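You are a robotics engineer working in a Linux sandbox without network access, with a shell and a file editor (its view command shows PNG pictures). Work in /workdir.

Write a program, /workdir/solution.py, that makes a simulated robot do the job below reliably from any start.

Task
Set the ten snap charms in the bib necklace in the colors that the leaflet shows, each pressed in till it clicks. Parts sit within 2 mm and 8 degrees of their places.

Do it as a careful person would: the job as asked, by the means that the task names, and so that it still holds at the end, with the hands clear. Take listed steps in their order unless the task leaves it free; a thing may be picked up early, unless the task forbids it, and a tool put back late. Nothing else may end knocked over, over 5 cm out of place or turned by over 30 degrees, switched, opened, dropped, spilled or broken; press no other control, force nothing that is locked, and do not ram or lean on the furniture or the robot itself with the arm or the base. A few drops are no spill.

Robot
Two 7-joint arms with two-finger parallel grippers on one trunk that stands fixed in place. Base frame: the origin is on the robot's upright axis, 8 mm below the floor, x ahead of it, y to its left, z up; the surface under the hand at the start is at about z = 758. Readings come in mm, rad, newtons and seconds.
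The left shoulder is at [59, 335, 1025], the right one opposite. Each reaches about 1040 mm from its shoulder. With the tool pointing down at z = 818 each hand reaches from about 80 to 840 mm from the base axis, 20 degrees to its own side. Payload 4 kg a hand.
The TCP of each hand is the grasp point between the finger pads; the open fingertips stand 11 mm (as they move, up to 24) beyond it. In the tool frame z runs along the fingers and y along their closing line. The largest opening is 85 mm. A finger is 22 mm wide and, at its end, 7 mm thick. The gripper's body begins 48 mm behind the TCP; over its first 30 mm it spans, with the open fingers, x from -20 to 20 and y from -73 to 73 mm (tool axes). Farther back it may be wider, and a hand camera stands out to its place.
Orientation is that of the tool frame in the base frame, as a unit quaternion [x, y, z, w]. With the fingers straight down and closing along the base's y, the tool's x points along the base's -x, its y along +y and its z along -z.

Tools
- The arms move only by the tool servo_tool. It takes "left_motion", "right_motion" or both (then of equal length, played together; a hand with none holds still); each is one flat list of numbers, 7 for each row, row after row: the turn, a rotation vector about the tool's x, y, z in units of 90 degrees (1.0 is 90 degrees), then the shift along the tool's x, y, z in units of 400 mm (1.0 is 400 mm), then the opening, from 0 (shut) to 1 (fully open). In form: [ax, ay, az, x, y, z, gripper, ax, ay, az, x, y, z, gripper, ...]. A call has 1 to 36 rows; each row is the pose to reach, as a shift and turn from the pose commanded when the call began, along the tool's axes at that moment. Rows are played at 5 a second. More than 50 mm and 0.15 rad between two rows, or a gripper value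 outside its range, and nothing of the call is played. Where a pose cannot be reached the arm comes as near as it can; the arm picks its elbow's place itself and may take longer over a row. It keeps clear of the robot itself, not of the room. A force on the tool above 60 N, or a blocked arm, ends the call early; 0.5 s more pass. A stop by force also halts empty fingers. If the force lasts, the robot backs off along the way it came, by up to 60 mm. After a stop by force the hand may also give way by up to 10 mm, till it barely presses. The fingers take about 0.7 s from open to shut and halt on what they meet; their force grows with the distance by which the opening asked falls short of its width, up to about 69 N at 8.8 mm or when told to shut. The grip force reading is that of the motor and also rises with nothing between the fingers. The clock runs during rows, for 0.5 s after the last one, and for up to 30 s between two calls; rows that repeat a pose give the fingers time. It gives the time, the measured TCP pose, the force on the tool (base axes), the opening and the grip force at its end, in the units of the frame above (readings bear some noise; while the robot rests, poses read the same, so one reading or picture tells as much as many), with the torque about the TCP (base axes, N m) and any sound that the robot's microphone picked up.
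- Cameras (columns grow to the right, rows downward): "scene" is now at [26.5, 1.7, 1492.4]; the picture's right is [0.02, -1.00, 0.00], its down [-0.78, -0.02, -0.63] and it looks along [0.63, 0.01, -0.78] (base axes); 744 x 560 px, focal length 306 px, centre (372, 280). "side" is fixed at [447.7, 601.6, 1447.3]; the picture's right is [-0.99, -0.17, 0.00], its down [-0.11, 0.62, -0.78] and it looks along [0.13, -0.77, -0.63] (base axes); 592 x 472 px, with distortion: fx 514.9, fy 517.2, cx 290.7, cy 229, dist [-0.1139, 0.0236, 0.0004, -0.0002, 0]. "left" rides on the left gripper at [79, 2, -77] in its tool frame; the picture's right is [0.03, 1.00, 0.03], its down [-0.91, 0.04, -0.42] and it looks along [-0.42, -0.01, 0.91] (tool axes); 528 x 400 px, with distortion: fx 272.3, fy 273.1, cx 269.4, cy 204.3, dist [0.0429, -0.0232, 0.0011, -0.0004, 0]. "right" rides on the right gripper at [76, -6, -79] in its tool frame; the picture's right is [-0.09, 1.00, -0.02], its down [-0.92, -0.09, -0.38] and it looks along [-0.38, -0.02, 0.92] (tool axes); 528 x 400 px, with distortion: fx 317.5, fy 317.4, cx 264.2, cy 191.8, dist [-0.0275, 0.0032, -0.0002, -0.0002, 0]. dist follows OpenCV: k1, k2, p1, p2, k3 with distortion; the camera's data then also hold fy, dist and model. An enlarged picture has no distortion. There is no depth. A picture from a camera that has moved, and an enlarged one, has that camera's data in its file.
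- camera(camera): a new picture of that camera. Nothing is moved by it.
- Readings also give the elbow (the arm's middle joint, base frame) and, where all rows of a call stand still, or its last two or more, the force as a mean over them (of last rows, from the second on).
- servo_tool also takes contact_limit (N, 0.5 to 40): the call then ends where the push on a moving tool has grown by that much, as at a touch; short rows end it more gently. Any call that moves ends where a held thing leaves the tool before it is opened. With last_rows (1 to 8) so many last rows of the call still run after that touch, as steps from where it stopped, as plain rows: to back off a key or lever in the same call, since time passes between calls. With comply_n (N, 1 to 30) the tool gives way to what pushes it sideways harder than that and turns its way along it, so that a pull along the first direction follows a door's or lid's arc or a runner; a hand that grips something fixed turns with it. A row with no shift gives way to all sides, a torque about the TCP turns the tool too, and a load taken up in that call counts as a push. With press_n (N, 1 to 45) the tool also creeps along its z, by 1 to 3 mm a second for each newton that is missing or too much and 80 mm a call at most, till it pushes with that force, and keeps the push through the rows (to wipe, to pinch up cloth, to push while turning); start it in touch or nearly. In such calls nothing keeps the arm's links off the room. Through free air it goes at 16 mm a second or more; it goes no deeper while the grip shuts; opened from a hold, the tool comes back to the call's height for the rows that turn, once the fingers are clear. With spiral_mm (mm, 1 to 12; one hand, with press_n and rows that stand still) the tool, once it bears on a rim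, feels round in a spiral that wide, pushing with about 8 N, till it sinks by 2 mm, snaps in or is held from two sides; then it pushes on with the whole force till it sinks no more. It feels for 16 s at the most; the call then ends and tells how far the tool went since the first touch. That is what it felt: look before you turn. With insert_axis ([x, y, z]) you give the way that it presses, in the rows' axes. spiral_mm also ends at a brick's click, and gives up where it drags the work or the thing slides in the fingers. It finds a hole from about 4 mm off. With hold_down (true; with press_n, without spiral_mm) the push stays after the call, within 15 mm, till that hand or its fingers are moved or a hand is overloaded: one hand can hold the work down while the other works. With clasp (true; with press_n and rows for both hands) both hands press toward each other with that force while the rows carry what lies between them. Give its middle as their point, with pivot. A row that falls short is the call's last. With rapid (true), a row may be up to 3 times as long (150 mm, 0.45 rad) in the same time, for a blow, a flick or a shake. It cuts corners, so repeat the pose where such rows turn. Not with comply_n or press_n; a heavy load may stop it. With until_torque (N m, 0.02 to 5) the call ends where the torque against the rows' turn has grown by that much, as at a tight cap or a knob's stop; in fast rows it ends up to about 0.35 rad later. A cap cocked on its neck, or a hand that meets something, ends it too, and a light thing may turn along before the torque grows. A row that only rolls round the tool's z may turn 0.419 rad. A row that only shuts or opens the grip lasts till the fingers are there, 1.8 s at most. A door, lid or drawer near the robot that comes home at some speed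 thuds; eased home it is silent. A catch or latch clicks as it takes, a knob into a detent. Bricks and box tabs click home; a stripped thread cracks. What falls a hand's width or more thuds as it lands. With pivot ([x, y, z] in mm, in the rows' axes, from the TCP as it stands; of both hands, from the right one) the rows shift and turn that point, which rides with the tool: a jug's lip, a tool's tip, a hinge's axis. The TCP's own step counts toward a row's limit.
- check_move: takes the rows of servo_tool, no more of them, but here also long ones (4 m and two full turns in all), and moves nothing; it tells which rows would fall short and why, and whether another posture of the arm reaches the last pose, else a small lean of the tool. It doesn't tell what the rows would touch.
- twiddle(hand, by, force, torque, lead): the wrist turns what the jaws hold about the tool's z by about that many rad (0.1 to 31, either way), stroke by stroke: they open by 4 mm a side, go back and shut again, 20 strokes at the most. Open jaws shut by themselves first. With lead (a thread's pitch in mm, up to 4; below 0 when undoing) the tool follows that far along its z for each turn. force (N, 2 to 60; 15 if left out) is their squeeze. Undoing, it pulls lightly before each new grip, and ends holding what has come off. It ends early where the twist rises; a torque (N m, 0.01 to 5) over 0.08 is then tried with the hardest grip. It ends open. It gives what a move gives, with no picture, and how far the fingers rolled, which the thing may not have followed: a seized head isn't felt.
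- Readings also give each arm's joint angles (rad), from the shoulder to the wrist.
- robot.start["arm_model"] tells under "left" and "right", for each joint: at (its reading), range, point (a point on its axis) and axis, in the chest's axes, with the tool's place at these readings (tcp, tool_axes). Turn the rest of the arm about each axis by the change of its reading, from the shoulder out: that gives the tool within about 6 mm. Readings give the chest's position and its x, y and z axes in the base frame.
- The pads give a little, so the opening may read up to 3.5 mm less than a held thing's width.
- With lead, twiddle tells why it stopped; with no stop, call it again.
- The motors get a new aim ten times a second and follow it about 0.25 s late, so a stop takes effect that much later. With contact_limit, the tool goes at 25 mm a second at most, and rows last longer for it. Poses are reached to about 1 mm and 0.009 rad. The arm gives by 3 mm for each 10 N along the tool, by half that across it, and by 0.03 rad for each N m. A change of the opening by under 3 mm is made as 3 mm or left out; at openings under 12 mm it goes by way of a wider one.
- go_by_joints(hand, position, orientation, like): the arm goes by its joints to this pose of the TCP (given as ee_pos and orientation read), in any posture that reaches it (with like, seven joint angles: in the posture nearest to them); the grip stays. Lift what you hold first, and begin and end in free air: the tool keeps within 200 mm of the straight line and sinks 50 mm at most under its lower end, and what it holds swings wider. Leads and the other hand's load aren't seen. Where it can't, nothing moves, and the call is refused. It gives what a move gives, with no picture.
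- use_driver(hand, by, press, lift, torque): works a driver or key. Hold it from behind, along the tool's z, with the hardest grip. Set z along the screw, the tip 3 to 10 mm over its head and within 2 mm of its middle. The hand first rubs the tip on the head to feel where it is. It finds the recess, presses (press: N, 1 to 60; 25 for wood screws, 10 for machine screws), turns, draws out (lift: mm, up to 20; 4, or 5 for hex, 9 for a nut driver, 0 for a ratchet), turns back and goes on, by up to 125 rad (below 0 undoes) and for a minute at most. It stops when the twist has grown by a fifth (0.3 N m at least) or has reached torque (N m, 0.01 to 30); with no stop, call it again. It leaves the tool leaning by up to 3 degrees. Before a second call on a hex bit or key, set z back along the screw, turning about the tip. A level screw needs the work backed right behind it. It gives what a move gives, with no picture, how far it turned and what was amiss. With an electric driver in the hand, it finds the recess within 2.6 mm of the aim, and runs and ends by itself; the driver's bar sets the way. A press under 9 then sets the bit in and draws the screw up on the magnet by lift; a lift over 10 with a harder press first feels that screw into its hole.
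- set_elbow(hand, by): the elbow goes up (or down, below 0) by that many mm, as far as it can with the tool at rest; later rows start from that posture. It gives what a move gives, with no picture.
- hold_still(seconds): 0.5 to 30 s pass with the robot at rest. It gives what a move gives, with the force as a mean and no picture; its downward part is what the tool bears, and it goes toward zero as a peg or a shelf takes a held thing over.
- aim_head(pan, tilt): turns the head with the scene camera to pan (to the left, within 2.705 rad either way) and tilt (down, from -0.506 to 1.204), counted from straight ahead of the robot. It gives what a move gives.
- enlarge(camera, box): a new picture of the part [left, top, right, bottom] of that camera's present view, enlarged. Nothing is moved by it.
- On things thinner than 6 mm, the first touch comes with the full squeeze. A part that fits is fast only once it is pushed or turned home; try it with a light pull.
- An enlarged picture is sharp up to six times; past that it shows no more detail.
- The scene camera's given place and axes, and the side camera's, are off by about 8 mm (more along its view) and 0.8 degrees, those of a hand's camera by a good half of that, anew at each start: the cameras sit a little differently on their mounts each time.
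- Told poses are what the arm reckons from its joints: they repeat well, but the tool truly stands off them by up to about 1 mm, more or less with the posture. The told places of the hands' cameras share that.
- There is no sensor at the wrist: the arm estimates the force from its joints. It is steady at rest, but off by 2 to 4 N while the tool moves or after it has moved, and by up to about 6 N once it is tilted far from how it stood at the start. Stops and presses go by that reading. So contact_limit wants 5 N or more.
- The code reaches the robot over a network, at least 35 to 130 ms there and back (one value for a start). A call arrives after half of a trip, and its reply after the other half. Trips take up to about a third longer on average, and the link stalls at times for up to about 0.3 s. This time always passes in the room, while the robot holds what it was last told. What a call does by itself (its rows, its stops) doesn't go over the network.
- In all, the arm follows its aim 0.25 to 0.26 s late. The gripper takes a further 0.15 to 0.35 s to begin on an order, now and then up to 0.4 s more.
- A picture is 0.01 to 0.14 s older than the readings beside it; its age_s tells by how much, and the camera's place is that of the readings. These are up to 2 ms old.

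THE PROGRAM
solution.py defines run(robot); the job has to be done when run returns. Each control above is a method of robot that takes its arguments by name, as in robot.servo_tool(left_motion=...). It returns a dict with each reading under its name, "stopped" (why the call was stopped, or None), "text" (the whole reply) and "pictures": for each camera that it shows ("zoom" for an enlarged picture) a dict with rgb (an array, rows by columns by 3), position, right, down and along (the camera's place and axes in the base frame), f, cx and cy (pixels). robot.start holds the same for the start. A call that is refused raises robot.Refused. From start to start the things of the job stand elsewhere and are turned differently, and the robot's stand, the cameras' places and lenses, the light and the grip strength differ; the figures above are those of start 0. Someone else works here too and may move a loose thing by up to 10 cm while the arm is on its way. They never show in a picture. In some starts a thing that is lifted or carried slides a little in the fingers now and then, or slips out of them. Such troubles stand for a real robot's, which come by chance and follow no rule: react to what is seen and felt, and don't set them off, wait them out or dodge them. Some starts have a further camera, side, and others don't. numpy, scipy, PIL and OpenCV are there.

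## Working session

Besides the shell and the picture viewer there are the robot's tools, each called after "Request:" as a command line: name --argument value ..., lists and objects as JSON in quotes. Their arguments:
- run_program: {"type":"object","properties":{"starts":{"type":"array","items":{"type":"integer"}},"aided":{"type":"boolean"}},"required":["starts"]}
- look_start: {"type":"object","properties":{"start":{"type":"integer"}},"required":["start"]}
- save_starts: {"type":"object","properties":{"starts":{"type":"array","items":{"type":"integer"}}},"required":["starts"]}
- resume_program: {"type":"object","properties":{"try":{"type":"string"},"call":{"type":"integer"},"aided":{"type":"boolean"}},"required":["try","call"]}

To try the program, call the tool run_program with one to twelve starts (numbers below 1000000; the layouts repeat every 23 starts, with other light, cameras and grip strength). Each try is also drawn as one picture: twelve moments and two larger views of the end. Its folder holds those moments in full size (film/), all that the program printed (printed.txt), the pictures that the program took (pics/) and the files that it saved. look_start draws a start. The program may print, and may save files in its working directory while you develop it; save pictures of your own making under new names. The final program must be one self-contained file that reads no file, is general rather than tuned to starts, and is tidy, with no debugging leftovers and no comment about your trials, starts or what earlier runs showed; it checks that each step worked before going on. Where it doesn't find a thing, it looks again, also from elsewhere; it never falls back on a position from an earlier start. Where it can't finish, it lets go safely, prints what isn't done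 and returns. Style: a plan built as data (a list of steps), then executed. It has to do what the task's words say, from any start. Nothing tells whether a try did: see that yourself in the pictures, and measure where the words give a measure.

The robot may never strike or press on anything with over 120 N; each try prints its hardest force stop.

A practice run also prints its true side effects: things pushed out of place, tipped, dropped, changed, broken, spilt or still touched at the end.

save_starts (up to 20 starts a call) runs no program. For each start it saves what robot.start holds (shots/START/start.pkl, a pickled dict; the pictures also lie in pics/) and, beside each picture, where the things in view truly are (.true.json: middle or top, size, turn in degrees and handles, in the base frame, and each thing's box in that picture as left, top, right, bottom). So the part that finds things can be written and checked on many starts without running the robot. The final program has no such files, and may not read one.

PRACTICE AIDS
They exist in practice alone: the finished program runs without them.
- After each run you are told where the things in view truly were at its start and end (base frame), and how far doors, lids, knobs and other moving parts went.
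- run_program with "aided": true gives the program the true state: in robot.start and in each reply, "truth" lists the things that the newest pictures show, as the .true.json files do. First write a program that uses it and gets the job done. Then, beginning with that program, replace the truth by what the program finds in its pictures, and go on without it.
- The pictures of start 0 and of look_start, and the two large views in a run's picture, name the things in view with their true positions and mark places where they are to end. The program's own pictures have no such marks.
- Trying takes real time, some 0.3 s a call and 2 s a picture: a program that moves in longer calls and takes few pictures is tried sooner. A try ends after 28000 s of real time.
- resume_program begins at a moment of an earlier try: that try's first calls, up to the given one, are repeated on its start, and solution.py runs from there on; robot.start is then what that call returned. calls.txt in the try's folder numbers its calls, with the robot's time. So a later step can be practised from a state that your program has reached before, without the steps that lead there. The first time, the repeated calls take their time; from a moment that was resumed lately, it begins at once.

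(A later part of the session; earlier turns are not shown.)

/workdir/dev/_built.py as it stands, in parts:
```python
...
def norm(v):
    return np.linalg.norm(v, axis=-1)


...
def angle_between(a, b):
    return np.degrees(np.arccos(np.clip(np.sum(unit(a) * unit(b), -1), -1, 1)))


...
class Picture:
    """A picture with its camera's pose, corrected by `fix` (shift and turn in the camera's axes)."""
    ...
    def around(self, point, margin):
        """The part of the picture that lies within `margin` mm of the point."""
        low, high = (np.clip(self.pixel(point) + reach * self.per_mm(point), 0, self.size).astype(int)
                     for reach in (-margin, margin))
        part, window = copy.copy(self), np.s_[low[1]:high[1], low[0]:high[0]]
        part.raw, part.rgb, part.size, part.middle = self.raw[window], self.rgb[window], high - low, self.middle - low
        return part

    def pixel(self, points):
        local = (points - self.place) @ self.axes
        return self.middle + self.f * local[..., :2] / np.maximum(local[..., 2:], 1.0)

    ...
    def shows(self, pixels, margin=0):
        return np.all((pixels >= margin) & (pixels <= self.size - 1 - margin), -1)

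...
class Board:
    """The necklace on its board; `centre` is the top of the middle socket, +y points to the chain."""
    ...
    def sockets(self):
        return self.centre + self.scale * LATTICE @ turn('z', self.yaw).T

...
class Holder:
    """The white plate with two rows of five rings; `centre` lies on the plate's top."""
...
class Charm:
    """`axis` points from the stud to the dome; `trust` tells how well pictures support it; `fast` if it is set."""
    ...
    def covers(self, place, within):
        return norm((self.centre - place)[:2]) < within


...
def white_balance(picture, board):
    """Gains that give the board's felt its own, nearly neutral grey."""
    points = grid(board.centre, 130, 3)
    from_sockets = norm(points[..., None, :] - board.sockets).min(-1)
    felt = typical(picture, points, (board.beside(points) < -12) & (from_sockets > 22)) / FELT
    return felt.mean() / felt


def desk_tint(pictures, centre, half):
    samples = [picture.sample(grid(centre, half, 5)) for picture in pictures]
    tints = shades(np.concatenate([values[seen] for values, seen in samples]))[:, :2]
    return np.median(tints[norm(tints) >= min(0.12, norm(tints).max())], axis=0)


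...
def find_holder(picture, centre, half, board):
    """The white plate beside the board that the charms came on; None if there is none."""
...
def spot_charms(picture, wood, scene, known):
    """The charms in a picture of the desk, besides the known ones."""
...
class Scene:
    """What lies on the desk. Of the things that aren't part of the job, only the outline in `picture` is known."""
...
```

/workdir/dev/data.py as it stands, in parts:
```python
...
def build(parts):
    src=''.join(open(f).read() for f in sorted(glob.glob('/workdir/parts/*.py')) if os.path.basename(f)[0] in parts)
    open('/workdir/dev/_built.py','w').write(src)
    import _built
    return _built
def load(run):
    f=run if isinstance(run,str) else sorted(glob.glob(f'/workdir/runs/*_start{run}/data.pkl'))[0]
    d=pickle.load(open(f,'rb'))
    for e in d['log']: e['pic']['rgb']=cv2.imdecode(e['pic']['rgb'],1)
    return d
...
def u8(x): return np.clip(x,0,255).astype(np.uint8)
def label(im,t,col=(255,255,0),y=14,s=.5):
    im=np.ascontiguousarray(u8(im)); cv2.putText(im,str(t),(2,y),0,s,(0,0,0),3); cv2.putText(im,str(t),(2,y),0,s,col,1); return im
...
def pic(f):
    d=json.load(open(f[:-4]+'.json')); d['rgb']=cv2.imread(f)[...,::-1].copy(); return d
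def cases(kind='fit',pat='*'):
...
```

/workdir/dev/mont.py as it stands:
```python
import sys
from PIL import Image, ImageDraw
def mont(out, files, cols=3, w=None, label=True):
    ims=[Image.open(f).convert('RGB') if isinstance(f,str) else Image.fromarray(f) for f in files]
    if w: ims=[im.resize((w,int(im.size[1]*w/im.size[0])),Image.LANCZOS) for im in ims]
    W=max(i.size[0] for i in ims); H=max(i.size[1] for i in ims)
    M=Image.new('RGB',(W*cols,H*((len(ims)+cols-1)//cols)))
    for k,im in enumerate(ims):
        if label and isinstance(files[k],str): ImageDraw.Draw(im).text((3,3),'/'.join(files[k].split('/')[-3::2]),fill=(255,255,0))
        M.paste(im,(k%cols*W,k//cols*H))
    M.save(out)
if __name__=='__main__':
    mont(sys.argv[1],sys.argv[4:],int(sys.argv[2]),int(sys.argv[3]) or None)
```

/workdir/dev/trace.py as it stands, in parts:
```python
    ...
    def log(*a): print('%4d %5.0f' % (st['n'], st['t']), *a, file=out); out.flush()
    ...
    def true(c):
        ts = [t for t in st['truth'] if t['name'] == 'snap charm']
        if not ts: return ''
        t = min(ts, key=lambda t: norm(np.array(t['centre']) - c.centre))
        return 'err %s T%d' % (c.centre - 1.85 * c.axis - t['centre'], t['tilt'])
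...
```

```bash
cd /workdir && sed -n '140,330p' parts/e_plans.py
```

```text
def cheapest(scene, places, turns, openings, costs):
    """The pose whose cost is least once the room for the fingers is counted in."""
    best = Pose(places[0], turns[0], cost=math.inf)
    order = np.argsort(costs)
    for batch in np.array_split(order, math.ceil(len(order) / 400)):
        if costs[batch[0]] > min(best.cost, UNFIT):
            break
        for opening, extra in openings:
            totals = costs[batch] + extra + scene.crowding(posed(fingers(opening), places[batch], turns[batch]), 1.3)
            if totals.min() < best.cost:
                best = Pose(places[batch[totals.argmin()]], turns[batch[totals.argmin()]], opening, totals.min())
    return best


def approached(scene, pose):
    """The pose, to be reached from straight above or, where something may overhang it, from behind."""
    def risk(option):
        places = np.array([option.raised(rise).place for rise in (12, 24, 35)])
        return option.slant + scene.crowding(posed(fingers(pose.opening), places, pose.axes[None]), 1.3).max()

    return min((replace(pose, slant=slant) for slant in (0.0, 0.6, 1.2)), key=risk)


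def setting_costs(arm, scene, socket, leans):
    """What it would cost to press a charm into the socket with each of these leans."""
    tried = np.arange(-25, 56, 8)
    turns = leanings(arm, socket, (-40, -20, 0, 20, 40), tried)
    costs = awkwardness(arm, scene, socket + 10 * UP - 22 * turns[:, :, 2], turns).reshape(-1, len(tried)).min(0)
    return np.interp(leans, tried, costs + ((tried - 30) / 25) ** 2, left=UNFIT, right=UNFIT)


def squared(axes):
    """The axes of charms, in the tool's axes, once the jaws have shut on their rims or on their ends."""
    return unit(axes * np.where(np.abs(axes[..., 1:2]) < 0.65, [1, 0, 1], [0, 1, 0]))


def release(scale, centres, axes, ups):
    """The TCP's height over the desk for letting go of held charms, and a cost for how they will come to lie."""
    tilts = angle_between(axes, ups)
    resting = scale * rest_height(np.cos(np.radians(tilts))) - np.einsum('...k,...k', centres, ups)
    drop = np.maximum(1.5 + PAD_HALF * np.abs(ups[..., 0]) - fingertip(20) * ups[..., 2] - resting, 0)
    return resting + drop, np.interp(tilts, *WORK_LEFT) + (drop / np.interp(tilts, [35, 60], [7, 2])) ** 2


def laying_turns(arm, scene, spot):
    """The tool's axes that come into question for laying a charm on the spot, and their costs."""
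    turns = leanings(arm, spot, range(-105, 106, 21), LAYING_LEANS)
    return turns, awkwardness(arm, scene, spot + 10 * UP - 24 * turns[:, :, 2], turns)


def detour_costs(arm, scene, centres, axes):
    """What it would cost to lay charms that are held so on the desk, and to go on from there."""
    turns, costs = laying_turns(arm, scene, scene.free_spots(arm.shoulder)[0])
    _, outcomes = release(scene.board.scale, centres[..., None, :], axes[..., None, :], turns[:len(LAYING_LEANS), 2])
    return DETOUR + (outcomes + costs.reshape(-1, len(LAYING_LEANS)).min(0)).min(-1)


def plan_grasp(arm, scene, charm, socket, whim):
    """The best grasp of the charm, and whether the charm can go into the socket as it is then held."""
    scale = scene.board.scale
    width = 2 * scale * CHARM_RADIUS
    tip = fingertip(width)

    level = leanings(arm, charm.centre, range(-120, 121, 10), GRASPING_LEANS)
    closing = level[:, :, 1]
    square = unit(closing - np.outer(closing @ charm.axis, charm.axis))
    mend = unit(np.cross(closing, square)) * np.radians(angle_between(closing, square))[:, None]
    mended = (Rotation.from_rotvec(mend).as_matrix() @ level)[(norm(mend) > 0.01) & (norm(mend) < 0.45)]
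    turns = np.concatenate([level, mended])
    axes = charm.axis @ turns
    skew, leans = np.abs(np.arcsin(np.clip(axes[:, 1], -1, 1))), lean_of(axes)
    costs = (awkwardness(arm, scene, charm.centre + 3 * UP - 21 * turns[:, :, 2], turns)
             + (skew > 0.02) + 3 * np.sin(2 * skew) ** 2 + whim(len(turns)))

    # The pads have to bite on the metal base, as they slide off the dome, and still spare the socket under it.
    seats = block((-10.5, -9.5, -8.5, -7, -5, -2.5, 0, 2.5, 5, 7, 8.5, 9.5, 10.5), [0],
                  tip - np.array([0, 0.6, 1.2, 2, 3, 4.5, 6.5]))
    touch = seats[:, None] + scale * BASE_HALF * axes[:, None, None] * [[-1], [0], [1]]
    bite = np.minimum(PAD_HALF - np.abs(touch[..., 0]), tip - touch[..., 2]).max(-1)
    spare = scale * BASE_HALF - axes @ (seats - tip * UP).T - PAD_HALF * np.abs(axes[:, :1])
    direct = (setting_costs(arm, scene, socket, leans) + UNFIT * (skew > 0.02))[:, None] + 2 * np.exp(-spare)
    centres = (seats + scale * (CHARM_HALF - BASE_HALF) * axes[:, None]) * [1, 0, 1]
    detour = detour_costs(arm, scene, centres, squared(axes)[:, None])
    costs = costs[:, None] + 10 * np.exp(-bite / 0.7) + np.exp(-bite / 3) + np.minimum(direct, detour)

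    places = charm.centre - centres @ turns.transpose(0, 2, 1)
    openings = [(width + 9, 0.0), (width + 6, 0.4), (width + 4, 1.3)]
    options = []
    for straight, chosen in ((True, direct <= detour), (False, direct > detour)):
        pose = cheapest(scene, places.reshape(-1, 3), np.repeat(turns, len(seats), 0), openings[:2 + straight],
                        np.where(chosen, costs, math.inf).ravel())
        options.append((approached(scene, pose), straight))
    return min(options, key=lambda option: option[0].cost)


def plan_setting(arm, scene, held, socket):
    """The pose that holds the charm upright in the socket, with the opening that lets go of it there."""
    scale = scene.board.scale
    yaws = np.arange(-80, 81, 5)
    turns = leanings(arm, socket, yaws, [lean_of(held.axis)])
    places = socket + scale * CHARM_HALF * UP - turns @ held.centre
    width = 2 * scale * CHARM_RADIUS
    return cheapest(scene, places, turns, [(width + 8, 0.0), (width + 5, 0.7)],
                    awkwardness(arm, scene, places, turns) + (yaws / 50) ** 2)


def plan_laying(arm, scene, held):
    """The pose that lays the held charm on the bare desk, as nearly upright as it can, its dome toward the arm."""
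    options = []
    for rank, spot in enumerate(scene.free_spots(arm.shoulder)[:3]):
        turns, costs = laying_turns(arm, scene, spot)
        heights, outcomes = release(scene.board.scale, held.centre, held.axis, turns[:, 2])
        tipped = (turns @ held.axis)[:, :2]
        costs += outcomes + 0.3 * rank + norm(tipped) + tipped @ unit((spot - arm.shoulder)[:2])
        places = spot + np.outer(heights, UP) - turns @ held.centre * [1, 1, 0]
        options.append(cheapest(scene, places, turns, [(arm.width + 7, 0.0)], costs))
    return min(options, key=lambda pose: pose.cost)


def viewpoints(arm, point, turns, below, distance):
    """Places from which the hand's camera has the point `below` degrees off the tool's axis, toward the fingers."""
    return point - turns @ (arm.eye + distance * turn('y', -below) @ UP)


def plan_views(arm, scene, point, whim):
    """Three poses that show the point unhidden and from different sides; the first two make a good pair."""
    turns = leanings(arm, point, [0], (5, 18, 32, 48), (-100, -65, 0, 65, 100))
    places = np.concatenate([viewpoints(arm, point, turns, below, 255) for below in (12, 30, 43)])
    turns = np.tile(turns, (3, 1, 1))
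    sights = unit(places + turns @ arm.eye - point)
    hidden = scene.clearances(point + sights[:, None] * np.arange(14, 80, 6)[:, None])[1:].min(0)
    costs = (awkwardness(arm, scene, places, turns) + 3 * scene.crowding(posed(fingers(85), places, turns), 12.0)
             + scene.intrusion(posed(HAND_BODY, places, turns)) / 4 + (np.maximum(8 - hidden, 0) / 4) ** 2
             + ((angle_between(sights, UP) - 48) / 20) ** 2 + whim(len(turns)))
    alike = np.interp(angle_between(sights[:, None], sights), [0, 25, 50, 90], [30, 5, 1.8, 0.2])
    pair = list(np.unravel_index((costs[:, None] + costs + alike).argmin(), alike.shape))
    return [Pose(places[k], turns[k], cost=costs[k]) for k in pair + [(costs + alike[pair].sum(0)).argmin()]
            if costs[k] < UNFIT / 2]


def plan_route(arm, scene, goal):
    """Poses that lead to the goal: straight, or over and around things; the wrist turns the way it has room."""
    easy = Rotation.from_matrix(leaning(arm.bearing((arm.place + goal.place) / 2), 20))
    first, last = (easy.inv() * Rotation.from_matrix([arm.axes, goal.axes])).as_rotvec()
    shares = np.clip(np.linspace(-0.5, 1.5, 25), 0, 1)[:, None]
    bulge = np.minimum(2 - np.abs(np.linspace(-2, 2, 25)), 1)[:, None]
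    turns = (easy * Rotation.from_rotvec(first + shares * (last - first))).as_matrix()
    line = arm.place + shares * (goal.place - arm.place)
    hand = np.vstack([fingers(arm.width)[::4], fingers(goal.opening)[::4], HAND_BODY])
    routes = []
    for rise, back in itertools.product((0, 35, 80), (0, 60, 140)):
        places = line + bulge * (rise * UP + back * unit((arm.shoulder - line) * [1, 1, 0]))
        risk = scene.crowding(posed(hand, places, turns), 9.0)
        stops = slice(6, None, 6) if rise or back else slice(12 if norm(last - first) > 1.5 else 24, None, 12)
        cost = risk[6:19].max() + risk.mean() + (rise + back) / 80 + arm.model.strain(places[stops], turns[stops]).max()
        routes.append((cost, [Pose(*pose, goal.opening) for pose in zip(places[stops], turns[stops])]))
    return min(routes, key=lambda route: route[0])[1]
```

```bash
cd /workdir && P=runs/037_start1002/pics; python dev/mont.py view/a.png 3 500 $P/230_zoom.png $P/265_zoom.png $P/237_zoom.png $P/242_zoom.png $P/248_zoom.png $P/250_zoom.png
```

```text
(no output)
```

View /workdir/view/a.png

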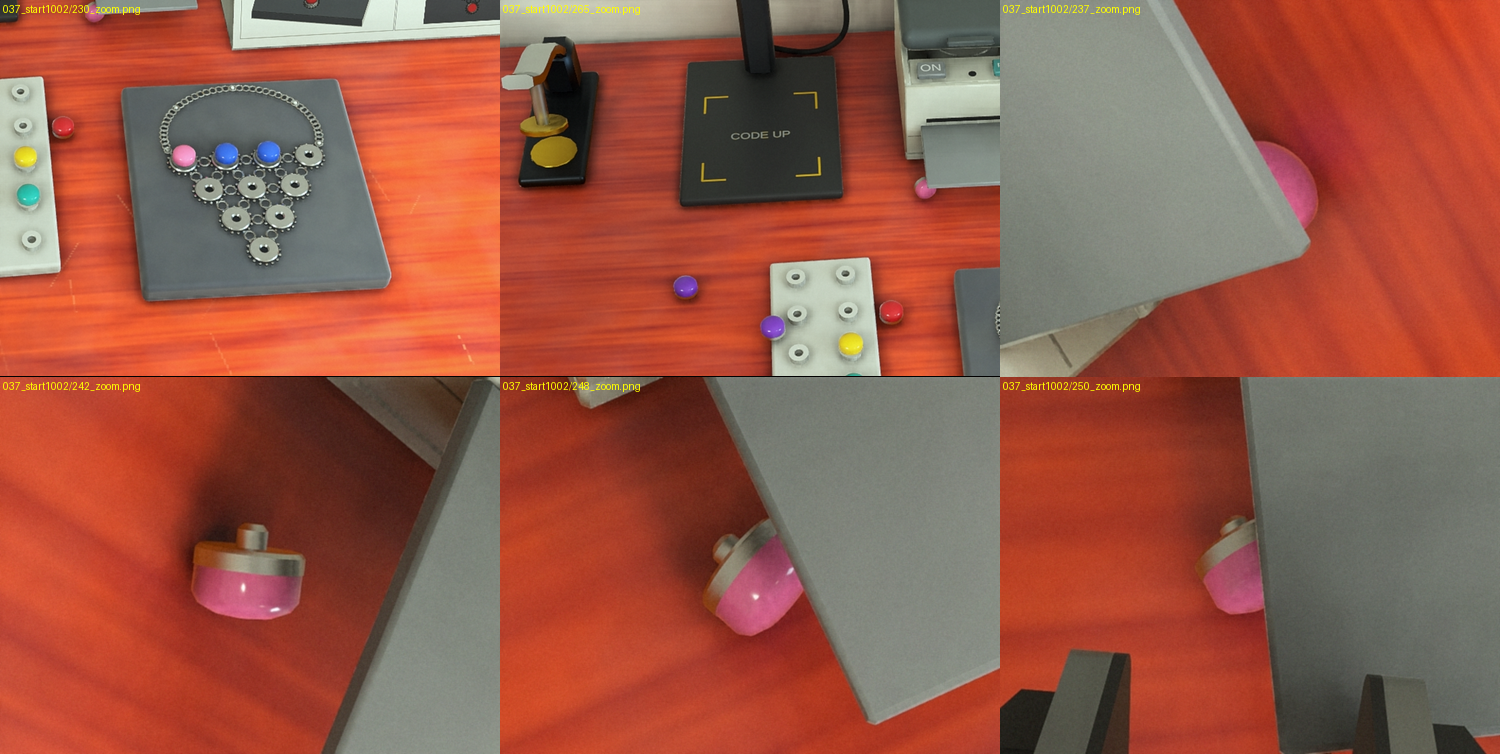

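```bash
cd /workdir && ls shots | wc -l; ls shots | tr '\n' ' '; d=$(ls -d shots/* | head -1); ls $d $d/pics; python - <<'E'
import json,glob
f=sorted(glob.glob('/workdir/shots/*/pics/*scene.true.json'))[0]
d=json.load(open(f))
T=d if isinstance(d,list) else d.get('things',d)
for t in T:
    if t['name']!='snap charm': print(json.dumps(t)[:330])
print([t for t in T if t['name']=='snap charm'][0])
E
```

```text
43
0 1 10 11 12 13 14 15 16 17 18 19 2 20 21 22 23 24 25 26 27 28 29 3 30 31 32 33 34 35 36 37 38 39 4 40 41 42 5 6 7 8 9 shots/0:
pics
start.pkl

shots/0/pics:
000_left.json
000_left.png
000_left.true.json
000_right.json
000_right.png
000_right.true.json
000_scene.json
000_scene.png
000_scene.true.json
000_side.json
000_side.png
000_side.true.json
{"name": "necklace board", "centre": [593.0, -128.0, 770.0], "size": [174.0, 189.0, 25.0], "yaw": 61.0, "tilt": 0, "foot_top_z": [758.0, 783.0], "box": [376, 254, 455, 323]}
{"name": "leaflet", "centre": [832.0, -280.0, 953.0], "size": [300.0, 214.0, 389.0], "yaw": -100.0, "tilt": 0, "foot_top_z": [758.0, 1147.0], "box": [408, 104, 542, 262]}
{"name": "charm holder", "centre": [646.0, 100.0, 767.0], "size": [82.0, 196.0, 18.0], "yaw": -94.0, "tilt": 0, "foot_top_z": [758.0, 776.0], "box": [322, 248, 358, 300]}
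{"name": "label printer print button", "centre": [868.0, -89.0, 846.0], "handles": [[868.0, -89.0, 848.0]], "moves": "slides", "axis": [0.0, 0.0, -1.0], "now": -0.0, "shut_open": [0.0, 2.0], "box": [396, 204, 406, 209]}
{"name": "label printer power button", "centre": [878.0, -22.0, 846.0], "handles": [[878.0, -22.0, 848.0]], "moves": "slides", "axis": [0.0, 0.0, -1.0], "now": -0.0, "shut_open": [0.0, 2.0], "box": [377, 202, 385, 207]}
{'name': 'snap charm', 'centre': [607.0, 83.0, 780.0], 'size': [17.0, 17.0, 14.0], 'yaw': -94.0, 'tilt': 0, 'foot_top_z': [773.0, 787.0]}
```

Request:
save_starts --starts '[1002,1016,1021,2000,2001,2002,2003,2004,2005,2006,2007,2008,2009,2010,2011,2012,2013,2014,2015,2016]'

```text
shots/1002: start.pkl, pics/000_scene.true.json, pics/000_right.true.json, pics/000_left.true.json, pics/000_side.true.json
shots/1016: start.pkl, pics/000_scene.true.json, pics/000_right.true.json, pics/000_left.true.json, pics/000_side.true.json
shots/1021: start.pkl, pics/000_scene.true.json, pics/000_right.true.json, pics/000_left.true.json, pics/000_side.true.json
shots/2000: start.pkl, pics/000_scene.true.json, pics/000_right.true.json, pics/000_left.true.json, pics/000_side.true.json
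shots/2001: start.pkl, pics/000_scene.true.json, pics/000_right.true.json, pics/000_left.true.json, pics/000_side.true.json
shots/2002: start.pkl, pics/000_scene.true.json, pics/000_right.true.json, pics/000_left.true.json, pics/000_side.true.json
shots/2003: start.pkl, pics/000_scene.true.json, pics/000_right.true.json, pics/000_left.true.json, pics/000_side.true.json
shots/2004: start.pkl, pics/000_scene.true.json, pics/000_right.true.json, pics/000_left.true.json, pics/000_side.true.json
shots/2005: start.pkl, pics/000_scene.true.json, pics/000_right.true.json, pics/000_left.true.json, pics/000_side.true.json
shots/2006: start.pkl, pics/000_scene.true.json, pics/000_right.true.json, pics/000_left.true.json, pics/000_side.true.json
shots/2007: start.pkl, pics/000_scene.true.json, pics/000_right.true.json, pics/000_left.true.json, pics/000_side.true.json
shots/2008: start.pkl, pics/000_scene.true.json, pics/000_right.true.json, pics/000_left.true.json, pics/000_side.true.json
shots/2009: start.pkl, pics/000_scene.true.json, pics/000_right.true.json, pics/000_left.true.json, pics/000_side.true.json
shots/2010: start.pkl, pics/000_scene.true.json, pics/000_right.true.json, pics/000_left.true.json, pics/000_side.true.json
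shots/2011: start.pkl, pics/000_scene.true.json, pics/000_right.true.json, pics/000_left.true.json, pics/000_side.true.json
shots/2012: start.pkl, pics/000_scene.true.json, pics/000_right.true.json, pics/000_left.true.json, pics/000_side.true.json
shots/2013: start.pkl, pics/000_scene.true.json, pics/000_right.true.json, pics/000_left.true.json, pics/000_side.true.json
shots/2014: start.pkl, pics/000_scene.true.json, pics/000_right.true.json, pics/000_left.true.json, pics/000_side.true.json
shots/2015: start.pkl, pics/000_scene.true.json, pics/000_right.true.json, pics/000_left.true.json, pics/000_side.true.json
shots/2016: start.pkl, pics/000_scene.true.json, pics/000_right.true.json, pics/000_left.true.json, pics/000_side.true.json
```

```bash
cd /workdir && cat > dev/scan.py <<'E'
import json,glob,sys,numpy as np
np.set_printoptions(precision=0,suppress=True,linewidth=200)
n=0; flips=0
for d in sorted(glob.glob('/workdir/shots/*'),key=lambda d:int(d.split('/')[-1])):
    T={}
    for f in glob.glob(d+'/pics/*.true.json'):
        x=json.load(open(f))
        for t in (x if isinstance(x,list) else x.get('things',x)): T[(t['name'],tuple(t['centre']))]=t
    g=lambda nm:[t for t in T.values() if t['name']==nm]
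    C=g('snap charm'); a,b=g('label printer print button'),g('label printer power button'); n+=1; msg=''
    if a and b:
        a,b=np.array(a[0]['centre']),np.array(b[0]['centre']); m=(a+b)/2; s=(b-a)/np.linalg.norm(b-a); f=np.cross([0,0,1],s)
        for c in C:
            v=np.array(c['centre'])-m; p=np.array([v@f,v@s])
            if p[0]<135 and abs(p[1])<85: msg+=f" printer{p} T{c['tilt']}"
    else: msg+=' noprinter'
    for c in C:
        if c['tilt']>140:
            flips+=1; ds=[]
            for B in g('necklace board')+g('charm holder'):
                y=np.radians(B['yaw']); v=np.array(c['centre'])-B['centre']; l=np.abs([v[0]*np.cos(y)+v[1]*np.sin(y),-v[0]*np.sin(y)+v[1]*np.cos(y)])-np.array(B['size'][:2])/2
                ds.append(np.linalg.norm(np.maximum(l,0))+min(l.max(),0))
            if min(ds)<22: msg+=f" flip{np.array(ds)}"
    if msg or len(C)!=10: print(d.split('/')[-1],len(C),msg)
print(n,'starts',flips,'flipped')
E
python dev/scan.py
```

```text
1 10  noprinter
2 10  noprinter
4 10  noprinter
5 10  noprinter
6 10  noprinter
7 10  noprinter
8 10  noprinter
9 10  noprinter
10 10  noprinter
11 10  noprinter
12 10  noprinter
14 10  noprinter
15 10  noprinter
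16 10  noprinter
17 10  noprinter
18 10  noprinter flip[11. 26.]
19 10  noprinter
20 10  noprinter
21 10  noprinter
22 10  noprinter
24 10  noprinter
25 10  noprinter
26 10  noprinter
27 10  noprinter
28 10  noprinter
29 10  noprinter
30 10  noprinter
31 10  noprinter
32 10  noprinter
33 10  noprinter
34 10  noprinter
35 10  noprinter
36 10  noprinter
37 10  noprinter
38 10  noprinter
39 10  noprinter
40 10  noprinter
41 10  noprinter flip[14. 23.]
1002 10  noprinter
1016 10  noprinter flip[12. 49.]
1021 10  noprinter
2000 10  noprinter
2002 10  noprinter
2003 10  noprinter
2004 10  noprinter
2005 10  noprinter
2006 10  printer[131.  69.] T0
2007 10  noprinter
2008 10  noprinter
2009 10  noprinter
2010 10  noprinter
2011 10  noprinter
2012 10  noprinter
2015 10  noprinter
2016 10  noprinter
63 starts 19 flipped
```

```bash
cd /workdir && cat > dev/scan.py <<'E'
import json,glob,sys,numpy as np
np.set_printoptions(precision=0,suppress=True,linewidth=200)
n=0; flips=0; lo=int((sys.argv+[0])[1])
for d in sorted(glob.glob('/workdir/shots/*'),key=lambda d:int(d.split('/')[-1])):
    if int(d.split('/')[-1])<lo: continue
    T={}
    for f in glob.glob(d+'/pics/*.true.json'):
        x=json.load(open(f))
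        for t in (x if isinstance(x,list) else x.get('things',x)): T[(t['name'],tuple(t['centre']))]=t
    g=lambda nm:[t for t in T.values() if t['name']==nm]
    C=g('snap charm'); a,b=g('label printer print button'),g('label printer power button'); n+=1; msg=''
    L=g('leaflet')
    if L:
        y=np.radians(L[0]['yaw']); R=np.array([[np.cos(y),np.sin(y)],[-np.sin(y),np.cos(y)]]); loc=lambda c:R@(np.array(c)-L[0]['centre'])[:2]
        if a and b and lo==0: msg+=f" buttons{loc((np.array(a[0]['centre'])+b[0]['centre'])/2)}"
        for c in C:
            p=loc(c['centre'])
            if p[1]>-85: msg+=f" far{p} T{c['tilt']}"
    else: msg+=' noleaflet'
    for c in C:
        if c['tilt']>140:
            flips+=1; ds=[]
            for B in g('necklace board')+g('charm holder'):
                y=np.radians(B['yaw']); v=np.array(c['centre'])-B['centre']; l=np.abs([v[0]*np.cos(y)+v[1]*np.sin(y),-v[0]*np.sin(y)+v[1]*np.cos(y)])-np.array(B['size'][:2])/2
                ds.append(np.linalg.norm(np.maximum(l,0))+min(l.max(),0))
            if min(ds)<22: msg+=f" flip{np.array(ds)}"
    if msg or len(C)!=10: print(d.split('/')[-1],len(C),msg)
print(n,'starts',flips,'flipped')
E
python dev/scan.py
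```

```text
0 10  buttons[-228.    1.]
1 10  noleaflet
2 10  noleaflet
3 10  buttons[-229.    5.]
4 10  noleaflet
6 10  noleaflet
7 10  noleaflet
8 10  noleaflet
10 10  noleaflet
13 10  buttons[-229.    4.] far[-376.  -83.] T31 far[-318.  -52.] T180
14 10  noleaflet
15 10  noleaflet
16 10  noleaflet
17 10  far[-329.  -58.] T180
18 10  noleaflet flip[11. 26.]
19 10  noleaflet
20 10  noleaflet
21 10  noleaflet
22 10  noleaflet
23 10  buttons[-228.    1.]
24 10  noleaflet
25 10  noleaflet
26 10  noleaflet
27 10  noleaflet
28 10  noleaflet
29 10  noleaflet
30 10  noleaflet
31 10  noleaflet
32 10  noleaflet
35 10  noleaflet
36 10  noleaflet
37 10  noleaflet
38 10  noleaflet
39 10  noleaflet
41 10  noleaflet flip[14. 23.]
42 10  buttons[-228.    6.]
1002 10  far[-273.  -54.] T90
1016 10  flip[12. 49.]
1021 10  noleaflet
2000 10  noleaflet
2001 10  buttons[-228.    1.]
2003 10  noleaflet
2004 10  noleaflet
2005 10  noleaflet
2006 10  buttons[-228.    7.]
2007 10  noleaflet
2008 10  noleaflet
2011 10  noleaflet
2012 10  noleaflet
2013 10  buttons[-232.   11.]
2014 10  buttons[-229.    4.] far[-322.  -72.] T180
2015 10  noleaflet
2016 10  noleaflet
63 starts 19 flipped
```

```bash
cd /workdir && ls runs/033_start1002; cat dev/trace.py | sed -n 1,100p | cut -c1-260; cat dev/ed.py; ls dev
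```

```text
calls.txt
cases.pkl
dump.pkl
film
film.png
log.txt
pics
printed.txt
solution.py


# ================================================================ development trace
import pickle, time, traceback
from dataclasses import asdict
_run = run
def run(robot):
    np.set_printoptions(precision=1, suppress=True, linewidth=250)
    out = open('log.txt', 'w'); G = globals(); st = dict(t=0, n=0, truth=[], job=None, pics=0); dump = []
    def log(*a): print('%4d %5.0f' % (st['n'], st['t']), *a, file=out); out.flush()
    class Spy:
        start = robot.start; Refused = robot.Refused
        def __getattr__(self, name):
            def call(**kw):
                st['n'] += 1
                r = getattr(robot, name)(**kw)
                st['t'] = r.get('time', st['t'])
                if name == 'enlarge': st['truth'] = r.get('truth') or []; st['pics'] += 1
                if r.get('stopped'): log('  STOP', r['stopped'][:110])
                if r.get('heard'): log('  HEARD', r['heard'])
                if name == 'go_by_joints': log('  joints', kw['hand'])
                return r
            return call
    def true(c):
        ts = [t for t in st['truth'] if t['name'] == 'snap charm']
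        if not ts: return ''
        t = min(ts, key=lambda t: norm(np.array(t['centre']) - c.centre))
        return 'err %s T%d' % (c.centre - 1.85 * c.axis - t['centre'], t['tilt'])
    def ch(c): return '%s %s tilt %.0f az %.0f tr %.2f' % (c.colour, c.centre, angle_between(c.axis, UP), heading(c.axis), c.trust)
    def po(p): return 'cost %.1f lean %.0f yaw %.0f side %.0f open %.0f' % (p.cost, lean_of(UP @ p.axes), heading(np.cross(UP, p.axes[:, 1])), np.degrees(np.arcsin(p.axes[2, 1])), p.opening)
    def wrap(owner, name, after=None, before=None):
        f = owner[name] if isinstance(owner, dict) else getattr(owner, name)
        def g(*a, **k):
            if before: before(*a)
            r = f(*a, **k)
            if after: after(r, *a)
            return r
        if isinstance(owner, dict): owner[name] = g
        else:
            setattr(owner, name, g)
            for s in PLAN: s.actions = [g if x is f else x for x in s.actions]
    def keep(tag, s, c):
        im = np.ascontiguousarray(np.clip(s.picture.rgb, 0, 255).astype(np.uint8))
        o, rim = outlines(s.picture, c.centre[None], c.axis[None], s.scale)
        cv2.polylines(im, np.round(o).astype(np.int32), True, (0, 255, 0), 1); cv2.polylines(im, np.round(rim).astype(np.int32), False, (0, 0, 255), 1)
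        dump.append((st['n'], tag, cv2.imencode('.jpg', im)[1]))
    def init(self, *a): Exception.__init__(self, *a); log('SETBACK', *a)
    Setback.__init__ = init
    wrap(Job, 'perform', before=lambda j, s: (st.update(job=j), log('STEP', s.aim, j.colours[s.socket] if s.socket is not None else '')))
    wrap(Job, 'survey', lambda r, j: log('survey', j.board.centre, '%.1f %.3f' % (j.board.yaw, j.board.scale), j.scene.holder and j.scene.holder.centre, ' '.join('%s%d,%d:%.2f' % (c.colour[:2], *c.centre[:2], c.trust) for c in j.scene.charms if not c.fast)))
    wrap(Job, 'read_leaflet', lambda r, j: log('leaflet', j.colours))
    wrap(G, 'calibrate', lambda r, *a: log('calib', len(a[0]), r[0] * [1, 1, 1, 57, 57, 57], r[1].centre, '%.3f rms %.2f' % (r[1].scale, r[2])))
    wrap(Job, 'choose_charm', lambda r, j: log('choose', ch(j.charm)))
    cases = []
    def case(kind, cam, ps, **k):
        j = st['job']; cases.append(dict(kind=kind, n=st['n'], idx=[p.idx for p in ps], fix=cam.fix, gains=cam.gains, wood=cam.wood, board=asdict(j.board), holder=j.scene.holder and asdict(j.scene.holder), **k))
    def fitted(r, ss, near, *a):
        if len(ss) == 1: return
        j = st['job']; log('fit', j.arm.side, len(ss), ch(r), 'tint %.2f %.2f' % tuple(st['tint'][:2]), true(r)); [keep('fit', s, r) for s in ss]
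        case('fit', j.arm.camera, [s.picture for s in ss], near=near, colour=j.charm.colour, truth=min([t for t in st['truth'] if t['name'] == 'snap charm'], key=lambda t: norm(t['centre'] - r.centre), default=None))
    wrap(G, 'name_colour', lambda r, sh, *a: st.update(tint=sh))
    wrap(G, 'fit_charm', fitted)
    wrap(Camera, 'shoot', lambda r, *a: setattr(r, 'idx', st['pics'] - 1) or setattr(r, 'truth', st['truth']))
    wrap(Scene, '__init__', lambda r, s, p, *a: st.update(wide=p))
    wrap(Job, 'note_charms', lambda r, j, cam, p: case('spot' if cam is j.head else 'handspot', cam, [p, st['wide']], truth=[t for t in p.truth if t['name'] == 'snap charm']))
    def crashy(a):
        def g(j):
            try: return a(j)
            except (ValueError, IndexError, cv2.error): log('CRASH', traceback.format_exc()[-600:]); raise
            except robot.Refused as e: log('SETBACK refused', e); raise
        return g
    wrap(Sight, 'refind', lambda r, s, c: (log('refind', r.centre - c.centre, '%.2f' % r.trust, true(r)), keep('held' if st['job'].held else 'pre', s, r)))
    wrap(Job, 'pick_up', lambda r, j: log('held', r, j.held.centre, 'lam %.0f w %.1f' % (lean_of(j.held.axis), j.arm.width - 18 * j.board.scale)), before=lambda j: st.update(show=True))
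    wrap(G, 'plan_grasp', lambda r, *a: st.pop('show', None) and log('grasp', a[0].side, r[1], po(r[0]), (a[2].centre - r[0].place) @ r[0].axes, 'clear', np.sort(a[1].clearances(posed(fingers(r[0].opening), r[0].place[None], r[0].axes[None]))[:, 0])[:2]))
    wrap(G, 'plan_setting', lambda r, *a: log('seat', po(r)))
    wrap(G, 'plan_laying', lambda r, a, s, h: log('lay', po(r), r.place, 'tilt %.0f' % angle_between(r.axes @ h.axis, UP)))
    wrap(G, 'plan_views', lambda r, *a: log('views', ['%.1f' % p.cost for p in r]))
    wrap(Job, 'lower', lambda r, j, p, rs: log('  lower', rs[-1], j.arm.place - p.raised(rs[-1]).place))
    def push0(j, p, *a): st['push'] = (p, j.arm.force, [])
    def push1(r, j, p, *a): log('push', j.socket not in j.empty, ' '.join(st.pop('push')[2]))
    wrap(Job, 'push', push1, push0)
    def play(r, a, *x):
        if 'push' in st:
            p, f, l = st['push']; l.append('%.1f/%.1f:%.0f/%.0f' % (a.place[2] - p.place[2], norm((a.place - p.place)[:2]), a.force[2] - f[2], norm((a.force - f)[:2])))
    wrap(Arm, 'play', play)
    jf = open('joints.txt', 'w')
    def moved(r, a, place, axes):
        (q,), ok = a.model.solve(place[None], axes[None]); f = lambda v: ' '.join('%5.2f' % x for x in v)
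        print(st['n'], a.side[0], '%4.0f %4.0f %4.0f' % tuple(place), 'miss %4.0f %3.0f' % (norm(place - a.place), np.degrees(Rotation.from_matrix(a.axes.T @ axes).magnitude())), '|', f(a.joints), '|', f(q), file=jf); jf.flush()
    wrap(Arm, 'move', moved)
    for s in PLAN: s.actions = [crashy(a) for a in s.actions]
    t0 = time.process_time()
    try: _run(Spy())
    except Exception: log('CRASH', traceback.format_exc()); raise
    finally:
        j = st['job']
        log('END empty', j.empty, 'cpu %.0f' % (time.process_time() - t0), 'pics', st['pics'])
        ts = [t for t in st['truth'] if t['name'] == 'snap charm']
        if ts: log('TRUE', ' '.join('%.1f/%.1f/%d' % (norm((t['centre'] - j.board.sockets)[:, :2]).min(), t['centre'][2] - j.board.centre[2], t['tilt']) for t in ts))
        pickle.dump(dump, open('dump.pkl', 'wb')); pickle.dump(cases, open('cases.pkl', 'wb'))
def sub(f,*pairs):
    f=f if f.startswith('/') else '/workdir/'+f
    s=open(f).read()
    for a,b in pairs:
        assert a in s,('NOT FOUND',a)
        s=s.replace(a,b)
    open(f,'w').write(s)
def between(f,a,b,new):
    f=f if f.startswith('/') else '/workdir/'+f
    s=open(f).read(); i=s.index(a); j=s.index(b,i+1) if b else len(s)
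    open(f,'w').write(s[:i]+new+s[j:])
_built.py
base.py
cal.pkl
caps.pkl
col1.py
col2.py
collect1.py
data.py
dump.py
ed.py
exp5.py
exp6.py
exp7.py
exp8.py
exp9.py
grips.py
inject.py
lays.py
lint.py
mk.sh
mkcases.py
mkspots.py
model.py
mont.py
parts_v1
parts_v2
parts_v3
parts_v4
rep.py
scan.py
summ.py
summ2.py
t1.py
t2.py
t_board.py
t_fit.py
t_hard.py
t_leaf.py
t_margin.py
t_plan.py
t_plan2.py
t_prof.py
t_shape.py
t_sock.py
t_spot.py
t_tone.py
t_tone2.py
t_tray.py
t_why.py
trace.py
util.py
verify.py
```

```bash
cd /workdir && cat dev/t_tray.py; (time python dev/t_tray.py) 2>&1 | tail -40 | cut -c1-200; nproc
```

```text
import sys; sys.path.insert(0,'/workdir/dev')
from data import *
S=build('0abcde'); np.set_printoptions(precision=1,suppress=True)
c=[c for c in cases('spot','030_start69') if c['n']>=340][0]
b=S.Board(**c['board']); h=S.Holder(**c['holder'])
sc=S.Scene(S.Picture(pic(c['wide']),c['fix'],c['gains']),c['wood'],b,h)
st=pickle.load(open(glob.glob('shots/0/start.pkl')[0],'rb'))
class R: start=st
arms=[S.Arm(R,s) for s in('left','right')]
p=S.Picture(pic('runs/031_start69/pics/404_right.png'),np.zeros(6))
k=528/700
tray=p.on_level(np.array([[440,885-558],[555,735-558],[700,790-558],[700,1060-558]])*k,b.desk+44); print(tray)
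tray[2]=tray[1]+(tray[2]-tray[1])/S.norm(tray[2]-tray[1])*90; tray[3]=tray[0]+(tray[3]-tray[0])/S.norm(tray[3]-tray[0])*90
def dtray(P):
    d=-np.array([cv2.pointPolygonTest(np.float32(tray[:,:2]),(float(x),float(y)),True) for x,y,_ in P])
    return S.prism_distance(d,np.abs(P[:,2]-b.desk-44)-2).min()
rng=np.random.default_rng(0)
for xy,ax in [((837,43),-S.UP),((837,43),S.UP),((825,30),S.UP),((815,10),S.UP),((805,-10),S.UP),((815,10),-S.UP),((830,90),S.UP),((840,130),S.UP),((780,0),S.UP)]:
  ch=S.Charm('teal',np.array([*xy,b.desk+b.scale*S.rest_height(ax[2])]),ax)
  for a in arms:
    g,d=S.plan_grasp(a,sc,ch,b.sockets[3],lambda n:np.zeros(n))
    F=S.fingers(g.opening)
    print(xy,ax[2],a.side,d,'cost %.1f lean %.0f yaw %.0f slant %.1f'%(g.cost,S.lean_of(S.UP@g.axes),S.heading(np.cross(S.UP,g.axes[:,1])),g.slant),'intr',sc.intrusion(S.posed(F,np.array([g.raised(r).place for r in (0,12,35)]),g.axes[None])),'tray',np.array([dtray(g.raised(r).place+F@g.axes.T) for r in (0,6,12,20,28,35)]))
[[850.2  23.5 801.7]
 [917.7  -9.9 801.7]
 [903.8 -58.7 801.7]
 [818.3 -49.  801.7]]
(837, 43) -1.0 left False cost 25.5 lean 57 yaw 9 slant 1.2 intr [4.8 5.8 0. ] tray [18.6 15.6 14.8 19.1 27.2 35.3]
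(837, 43) -1.0 right False cost 25.6 lean 52 yaw 6 slant 1.2 intr [6.7 7.1 1.3] tray [18.3 15.3 15.  19.5 27.7 36.1]
(837, 43) 1.0 left True cost 13.0 lean 52 yaw 9 slant 1.2 intr [9.4 7.8 3.4] tray [12.4 10.3  9.9 13.8 22.2 30.9]
(837, 43) 1.0 right True cost 12.1 lean 46 yaw 26 slant 0.0 intr [ 7.   9.8 13.8] tray [ 6.4  4.   2.8  0.9 -1.1  2.1]
(825, 30) 1.0 left True cost 8.9 lean 52 yaw -2 slant 1.2 intr [8.9 6.6 0. ] tray [19.6 16.5 17.2 24.  33.1 42.1]
(825, 30) 1.0 right True cost 9.0 lean 52 yaw -4 slant 1.2 intr [8.1 4.4 0. ] tray [20.  16.8 17.8 24.9 34.2 43.3]
(815, 10) 1.0 left True cost 9.6 lean 52 yaw -13 slant 0.6 intr [11.4 13.7  9.3] tray [22.  18.  16.8 19.5 24.5 30.3]
(815, 10) 1.0 right True cost 9.9 lean 46 yaw -15 slant 0.6 intr [11.8 13.9  9.1] tray [21.9 18.4 16.7 18.6 23.4 29. ]
(805, -10) 1.0 left True cost 8.4 lean 46 yaw -25 slant 1.2 intr [10.9 12.9  0. ] tray [24.1 21.5 24.  31.7 41.3 50.5]
(805, -10) 1.0 right True cost 9.2 lean 46 yaw -26 slant 1.2 intr [10.7 12.7  0. ] tray [23.8 21.1 23.5 31.1 40.8 50. ]
(815, 10) -1.0 left False cost 22.8 lean 52 yaw -23 slant 1.2 intr [7.8 8.5 0. ] tray [28.7 26.1 29.3 37.  46.5 55.6]
(815, 10) -1.0 right False cost 23.6 lean 52 yaw -25 slant 1.2 intr [7.2 8.3 0. ] tray [28.4 25.7 28.9 36.6 46.1 55.1]
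(830, 90) 1.0 left True cost 15.7 lean 52 yaw -8 slant 1.2 intr [20.7 23.5  1.4] tray [47.  46.2 49.2 55.4 62.  69. ]
(830, 90) 1.0 right True cost 17.5 lean 52 yaw -1 slant 1.2 intr [18.4 21.1  1.8] tray [46.7 45.7 47.8 53.  59.8 66.2]
(840, 130) 1.0 left False cost 37.4 lean 57 yaw -5 slant 1.2 intr [20.8 23.6  3.2] tray [77.4 79.  84.  87.8 92.1 96.9]
(840, 130) 1.0 right False cost 34.7 lean 57 yaw -9 slant 1.2 intr [20.1 22.8  2.4] tray [79.7 81.5 84.7 88.6 93.7 99.2]
(780, 0) 1.0 left True cost 3.2 lean 38 yaw -25 slant 0.6 intr [0. 0. 0.] tray [44.3 42.5 43.8 47.1 51.7 56.4]
(780, 0) 1.0 right True cost 3.4 lean 38 yaw 5 slant 1.2 intr [0. 0. 0.] tray [38.5 36.9 40.4 47.3 55.5 63.3]

real	0m10.235s
user	0m9.709s
sys	0m0.321s
2
```

```bash
cd /workdir && grep calib runs/037_start1016/log.txt runs/037_start1002/log.txt; cat > dev/mk_case37.py <<'E'
import sys; sys.path.insert(0,'/workdir/dev')
from data import *
import re, shutil
from dataclasses import asdict
S=build('0abcde')
run='runs/037_start1016'; out=[]
v=[float(x) for x in re.findall(r'-?\d+\.\d*',[l for l in open(run+'/log.txt') if 'calib' in l][-1])]
fix=np.array(v[:6])/[1,1,1,57,57,57]
b=S.Board(np.array([588.3,-198.7,783.5]),128.8,1.044); F=lambda n:f'/workdir/{run}/pics/{n}_zoom.png'
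g=S.white_balance(S.Picture(pic(F(412)),fix),b); P=lambda n:S.Picture(pic(F(n)),fix,g)
wood=S.desk_tint([P(412),P(411)],np.append(b.centre[:2],b.desk),(170,380))
h=S.find_holder(P(411),np.array([670.,0,752]),np.array([300.,540]),b)
truth=[dict(centre=[550.7,-92.6,763.3],tilt=180)]+[dict(centre=s+[0,0,4],tilt=0) for s in b.sockets[:9]]
for n in (412,413,414,418,420): out.append(dict(kind='spot',n=n,files=[F(n)],wide=F(411),fix=fix,gains=g,wood=wood,board=asdict(b),holder=asdict(h),truth=truth))
pickle.dump(out,open('cases/s037_start1016.pkl','wb'))
E
python dev/mk_case37.py; python dev/t_spot.py s037_start1016; python - <<'E'
import sys; sys.path.insert(0,'/workdir/dev')
from data import *
import collections
for kind in('spot','handspot'):
    C=[c for c in cases(kind) if c['truth']]
    print(kind,len(C),dict(collections.Counter(c['name'].split(':')[0] for c in C)))
E
```

```text
runs/037_start1016/log.txt:  27    44 calib 6 [ 3.6 -3.4 -8.1 -0.2  0.   0.4] [ 588.4 -198.8  783.3] 1.045 rms 0.38
runs/037_start1016/log.txt:  43    70 calib 5 [ 3.4  0.6 -0.2  0.2 -0.3 -0.1] [ 588.5 -198.8  783.8] 1.043 rms 0.36
runs/037_start1016/log.txt:  52    81 calib 2 [ -4.4   7.6 -16.4   0.1  -0.1   0.6] [ 588.2 -198.5  783.5] 1.044 rms 0.27
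runs/037_start1002/log.txt:  27    52 calib 6 [-5.6 -3.4  0.1  0.2  0.2 -0.1] [ 532.8 -239.   785.3] 1.040 rms 0.34
runs/037_start1002/log.txt:  45    79 calib 5 [ 7.  -2.8 -4.8  0.6 -0.1 -0.2] [ 532.3 -239.5  785.8] 1.037 rms 0.36
runs/037_start1002/log.txt:  54    92 calib 2 [10.3  0.1  4.9  0.5  0.4 -1.4] [ 532.1 -239.   785.5] 1.039 rms 0.35
s037/1016:412 9 wrong 1 False [-0.3 -0.4  0.1] 0.95 false  1.5s 
      teal T180 tilt 0 [ 15.6 -79.2  24.6] 0.92
s037/1016:413 7 wrong 1 False [-0.2 -0.3  0.2] 0.92 false  1.4s 
      teal T180 tilt 0 [ 15.7 -79.4  24.5] 0.90
      pink T0 tilt 0 [-0.6  0.   0.6] 0.75
      yellow T0 tilt 0 [-0.7 -0.3  1. ] 0.79
s037/1016:414 6 wrong 1 False [-0.1 -0.3  0.2] 0.93 false  1.0s 
      teal T180 tilt 0 [ 15.8 -79.2  24.5] 0.93
      pink T0 tilt 0 [ 0.  -0.2  0.1] 0.71
s037/1016:418 1 wrong 0 False [-0.  -0.4 -0.2] 0.96 false  0.2s 
s037/1016:420 5 wrong 0 False [-0.4 -0.4  0.1] 0.97 false  1.1s 
spot 2088 {'s016/0': 1, 's016/1': 1, 's016/10': 1, 's016/11': 1, 's016/12': 1, 's016/13': 1, 's016/2': 1, 's016/3': 1, 's016/4': 1, 's016/5': 1, 's016/6': 1, 's016/7': 1, 's016/8': 1, 's016/9': 1, 's020/0': 1, 's020/13': 1, 's020/17': 1, 's020/18': 1, 's020/2': 1, 's020/22': 1, 's020/3': 1, 's020/9': 1, 's037/1016': 5, '23/13': 52, '23/17': 38, '23/18': 50, '23/22': 28, '24/0': 10, '24/1': 10, '24/5': 10, '24/6': 10, '24/7': 10, '24/8': 8, '25/0': 8, '25/1': 10, '25/5': 8, '25/6': 10, '27/12': 28, '27/13': 30, '27/16': 12, '27/17': 28, '27/20': 33, '27/25': 28, '27/26': 316, '27/4': 28, '29/16': 28, '29/26': 28, '29/51': 28, '29/52': 28, '29/53': 28, '29/54': 30, '29/56': 28, '29/57': 30, '29/60': 28, '29/61': 30, '29/65': 30, '29/67': 28, '30/69': 142, '30/70': 48, '30/78': 114, '30/80': 134, '30/87': 50, '30/91': 62, '32/100': 47, '32/104':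 40, '32/69': 42, '32/78': 90, '32/80': 40, '32/93': 56, '34/1009': 43, '37/1021': 44}
handspot 158 {'27/26': 6, '30/69': 36, '30/78': 36, '30/80': 49, '32/100': 6, '32/78': 24, '37/1021': 1}
```

```bash
cd /workdir && cat > dev/t_recall.py <<'E'
import os; os.environ['OMP_NUM_THREADS']=os.environ['OPENBLAS_NUM_THREADS']='1'
import sys,time; sys.path.insert(0,'/workdir/dev')
from data import *
from multiprocessing import Pool
import collections
cv2.setNumThreads(1)
S=build('abcde')
def one(c):
    try:
        b=S.Board(**c['board']); h=c['holder'] and S.Holder(**c['holder']); P=lambda f:S.Picture(pic(f),c['fix'],c['gains'])
        sc=S.Scene(P(c['wide']),c['wood'],b,h); p=P(c['files'][0])
    except Exception as e: return None
    t0=time.time(); T=[t for t in c['truth']]
    fast=[S.Charm('x',np.array(t['centre'],float)+[0,0,2],S.UP,fast=True) for t in T if t['tilt']<5 and S.norm((b.sockets-t['centre'])[:,:2]).min()<3]
    F=S.spot_charms(p,c['wood'],sc,fast); dt=time.time()-t0; miss=[]; n=0
    for t in T:
        q=np.array(t['centre'],float)
        if not p.shows(p.pixel(q),30) or any(f.covers(q,1) for f in fast): continue
        n+=1; tr=max([f.trust for f in F if f.covers(q,12)],default=0)
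        if tr<0.6: miss.append((c['name'],tuple(q[:2].astype(int).tolist()),t['tilt'],round(tr,2),u8(cv2.resize(p.around(q,30).rgb,(120,120)))))
    false=[(c['name'],f.colour,tuple(f.centre[:2].astype(int).tolist()),round(f.trust,2),round(float(S.angle_between(f.axis,S.UP))),u8(cv2.resize(p.around(f.centre,30).rgb,(120,120)))) for f in F if not any(f.covers(t['centre'],12) for t in T) and S.norm(f.centre-sc.middle)<400]
    return n,miss,false,dt
if __name__=='__main__':
    C=[]; seen=set()
    for c in cases('spot'):
        if not c['truth'] or not np.any(c['fix']) or not os.path.exists(c['files'][0]): continue
        b=S.Board(**c['board']); d=json.load(open(c['files'][0][:-4]+'.json'))
        keys={(c['name'].split(':')[0].split('/')[1],round(d['f']/30),tuple(np.round(np.array(t['centre'][:2])/8))) for t in c['truth'] if S.norm((b.sockets-t['centre'])[:,:2]).min()>3}
        if keys-seen: C.append(c); seen|=keys
    R=[r for r in Pool(2).map(one,C,4) if r]
    pickle.dump(R,open(f'/tmp/recall_{sys.argv[1]}.pkl','wb'))
    M=[m for r in R for m in r[1]]; F=[m for r in R for m in r[2]]
    print(len(R),'pictures',sum(r[0] for r in R),'charms; missed',sum(m[3]==0 for m in M),'weak',sum(m[3]>0 for m in M),'false',len(F),'>.6:',sum(f[3]>.6 for f in F),'>.7:',sum(f[3]>.7 for f in F),'time %.2f'%np.mean([r[3] for r in R]))
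    mont('/workdir/view/a.png',[label(label(m[4],m[0],s=.4),f'T{m[2]} {m[3]}',y=114,s=.4) for m in M][:96],12)
E
time python dev/t_recall.py old
```

```text
488 pictures 2057 charms; missed 186 weak 22 false 306 >.6: 155 >.7: 133 time 1.20
real	6m47.076s
user	12m30.789s
sys	0m17.025s
```

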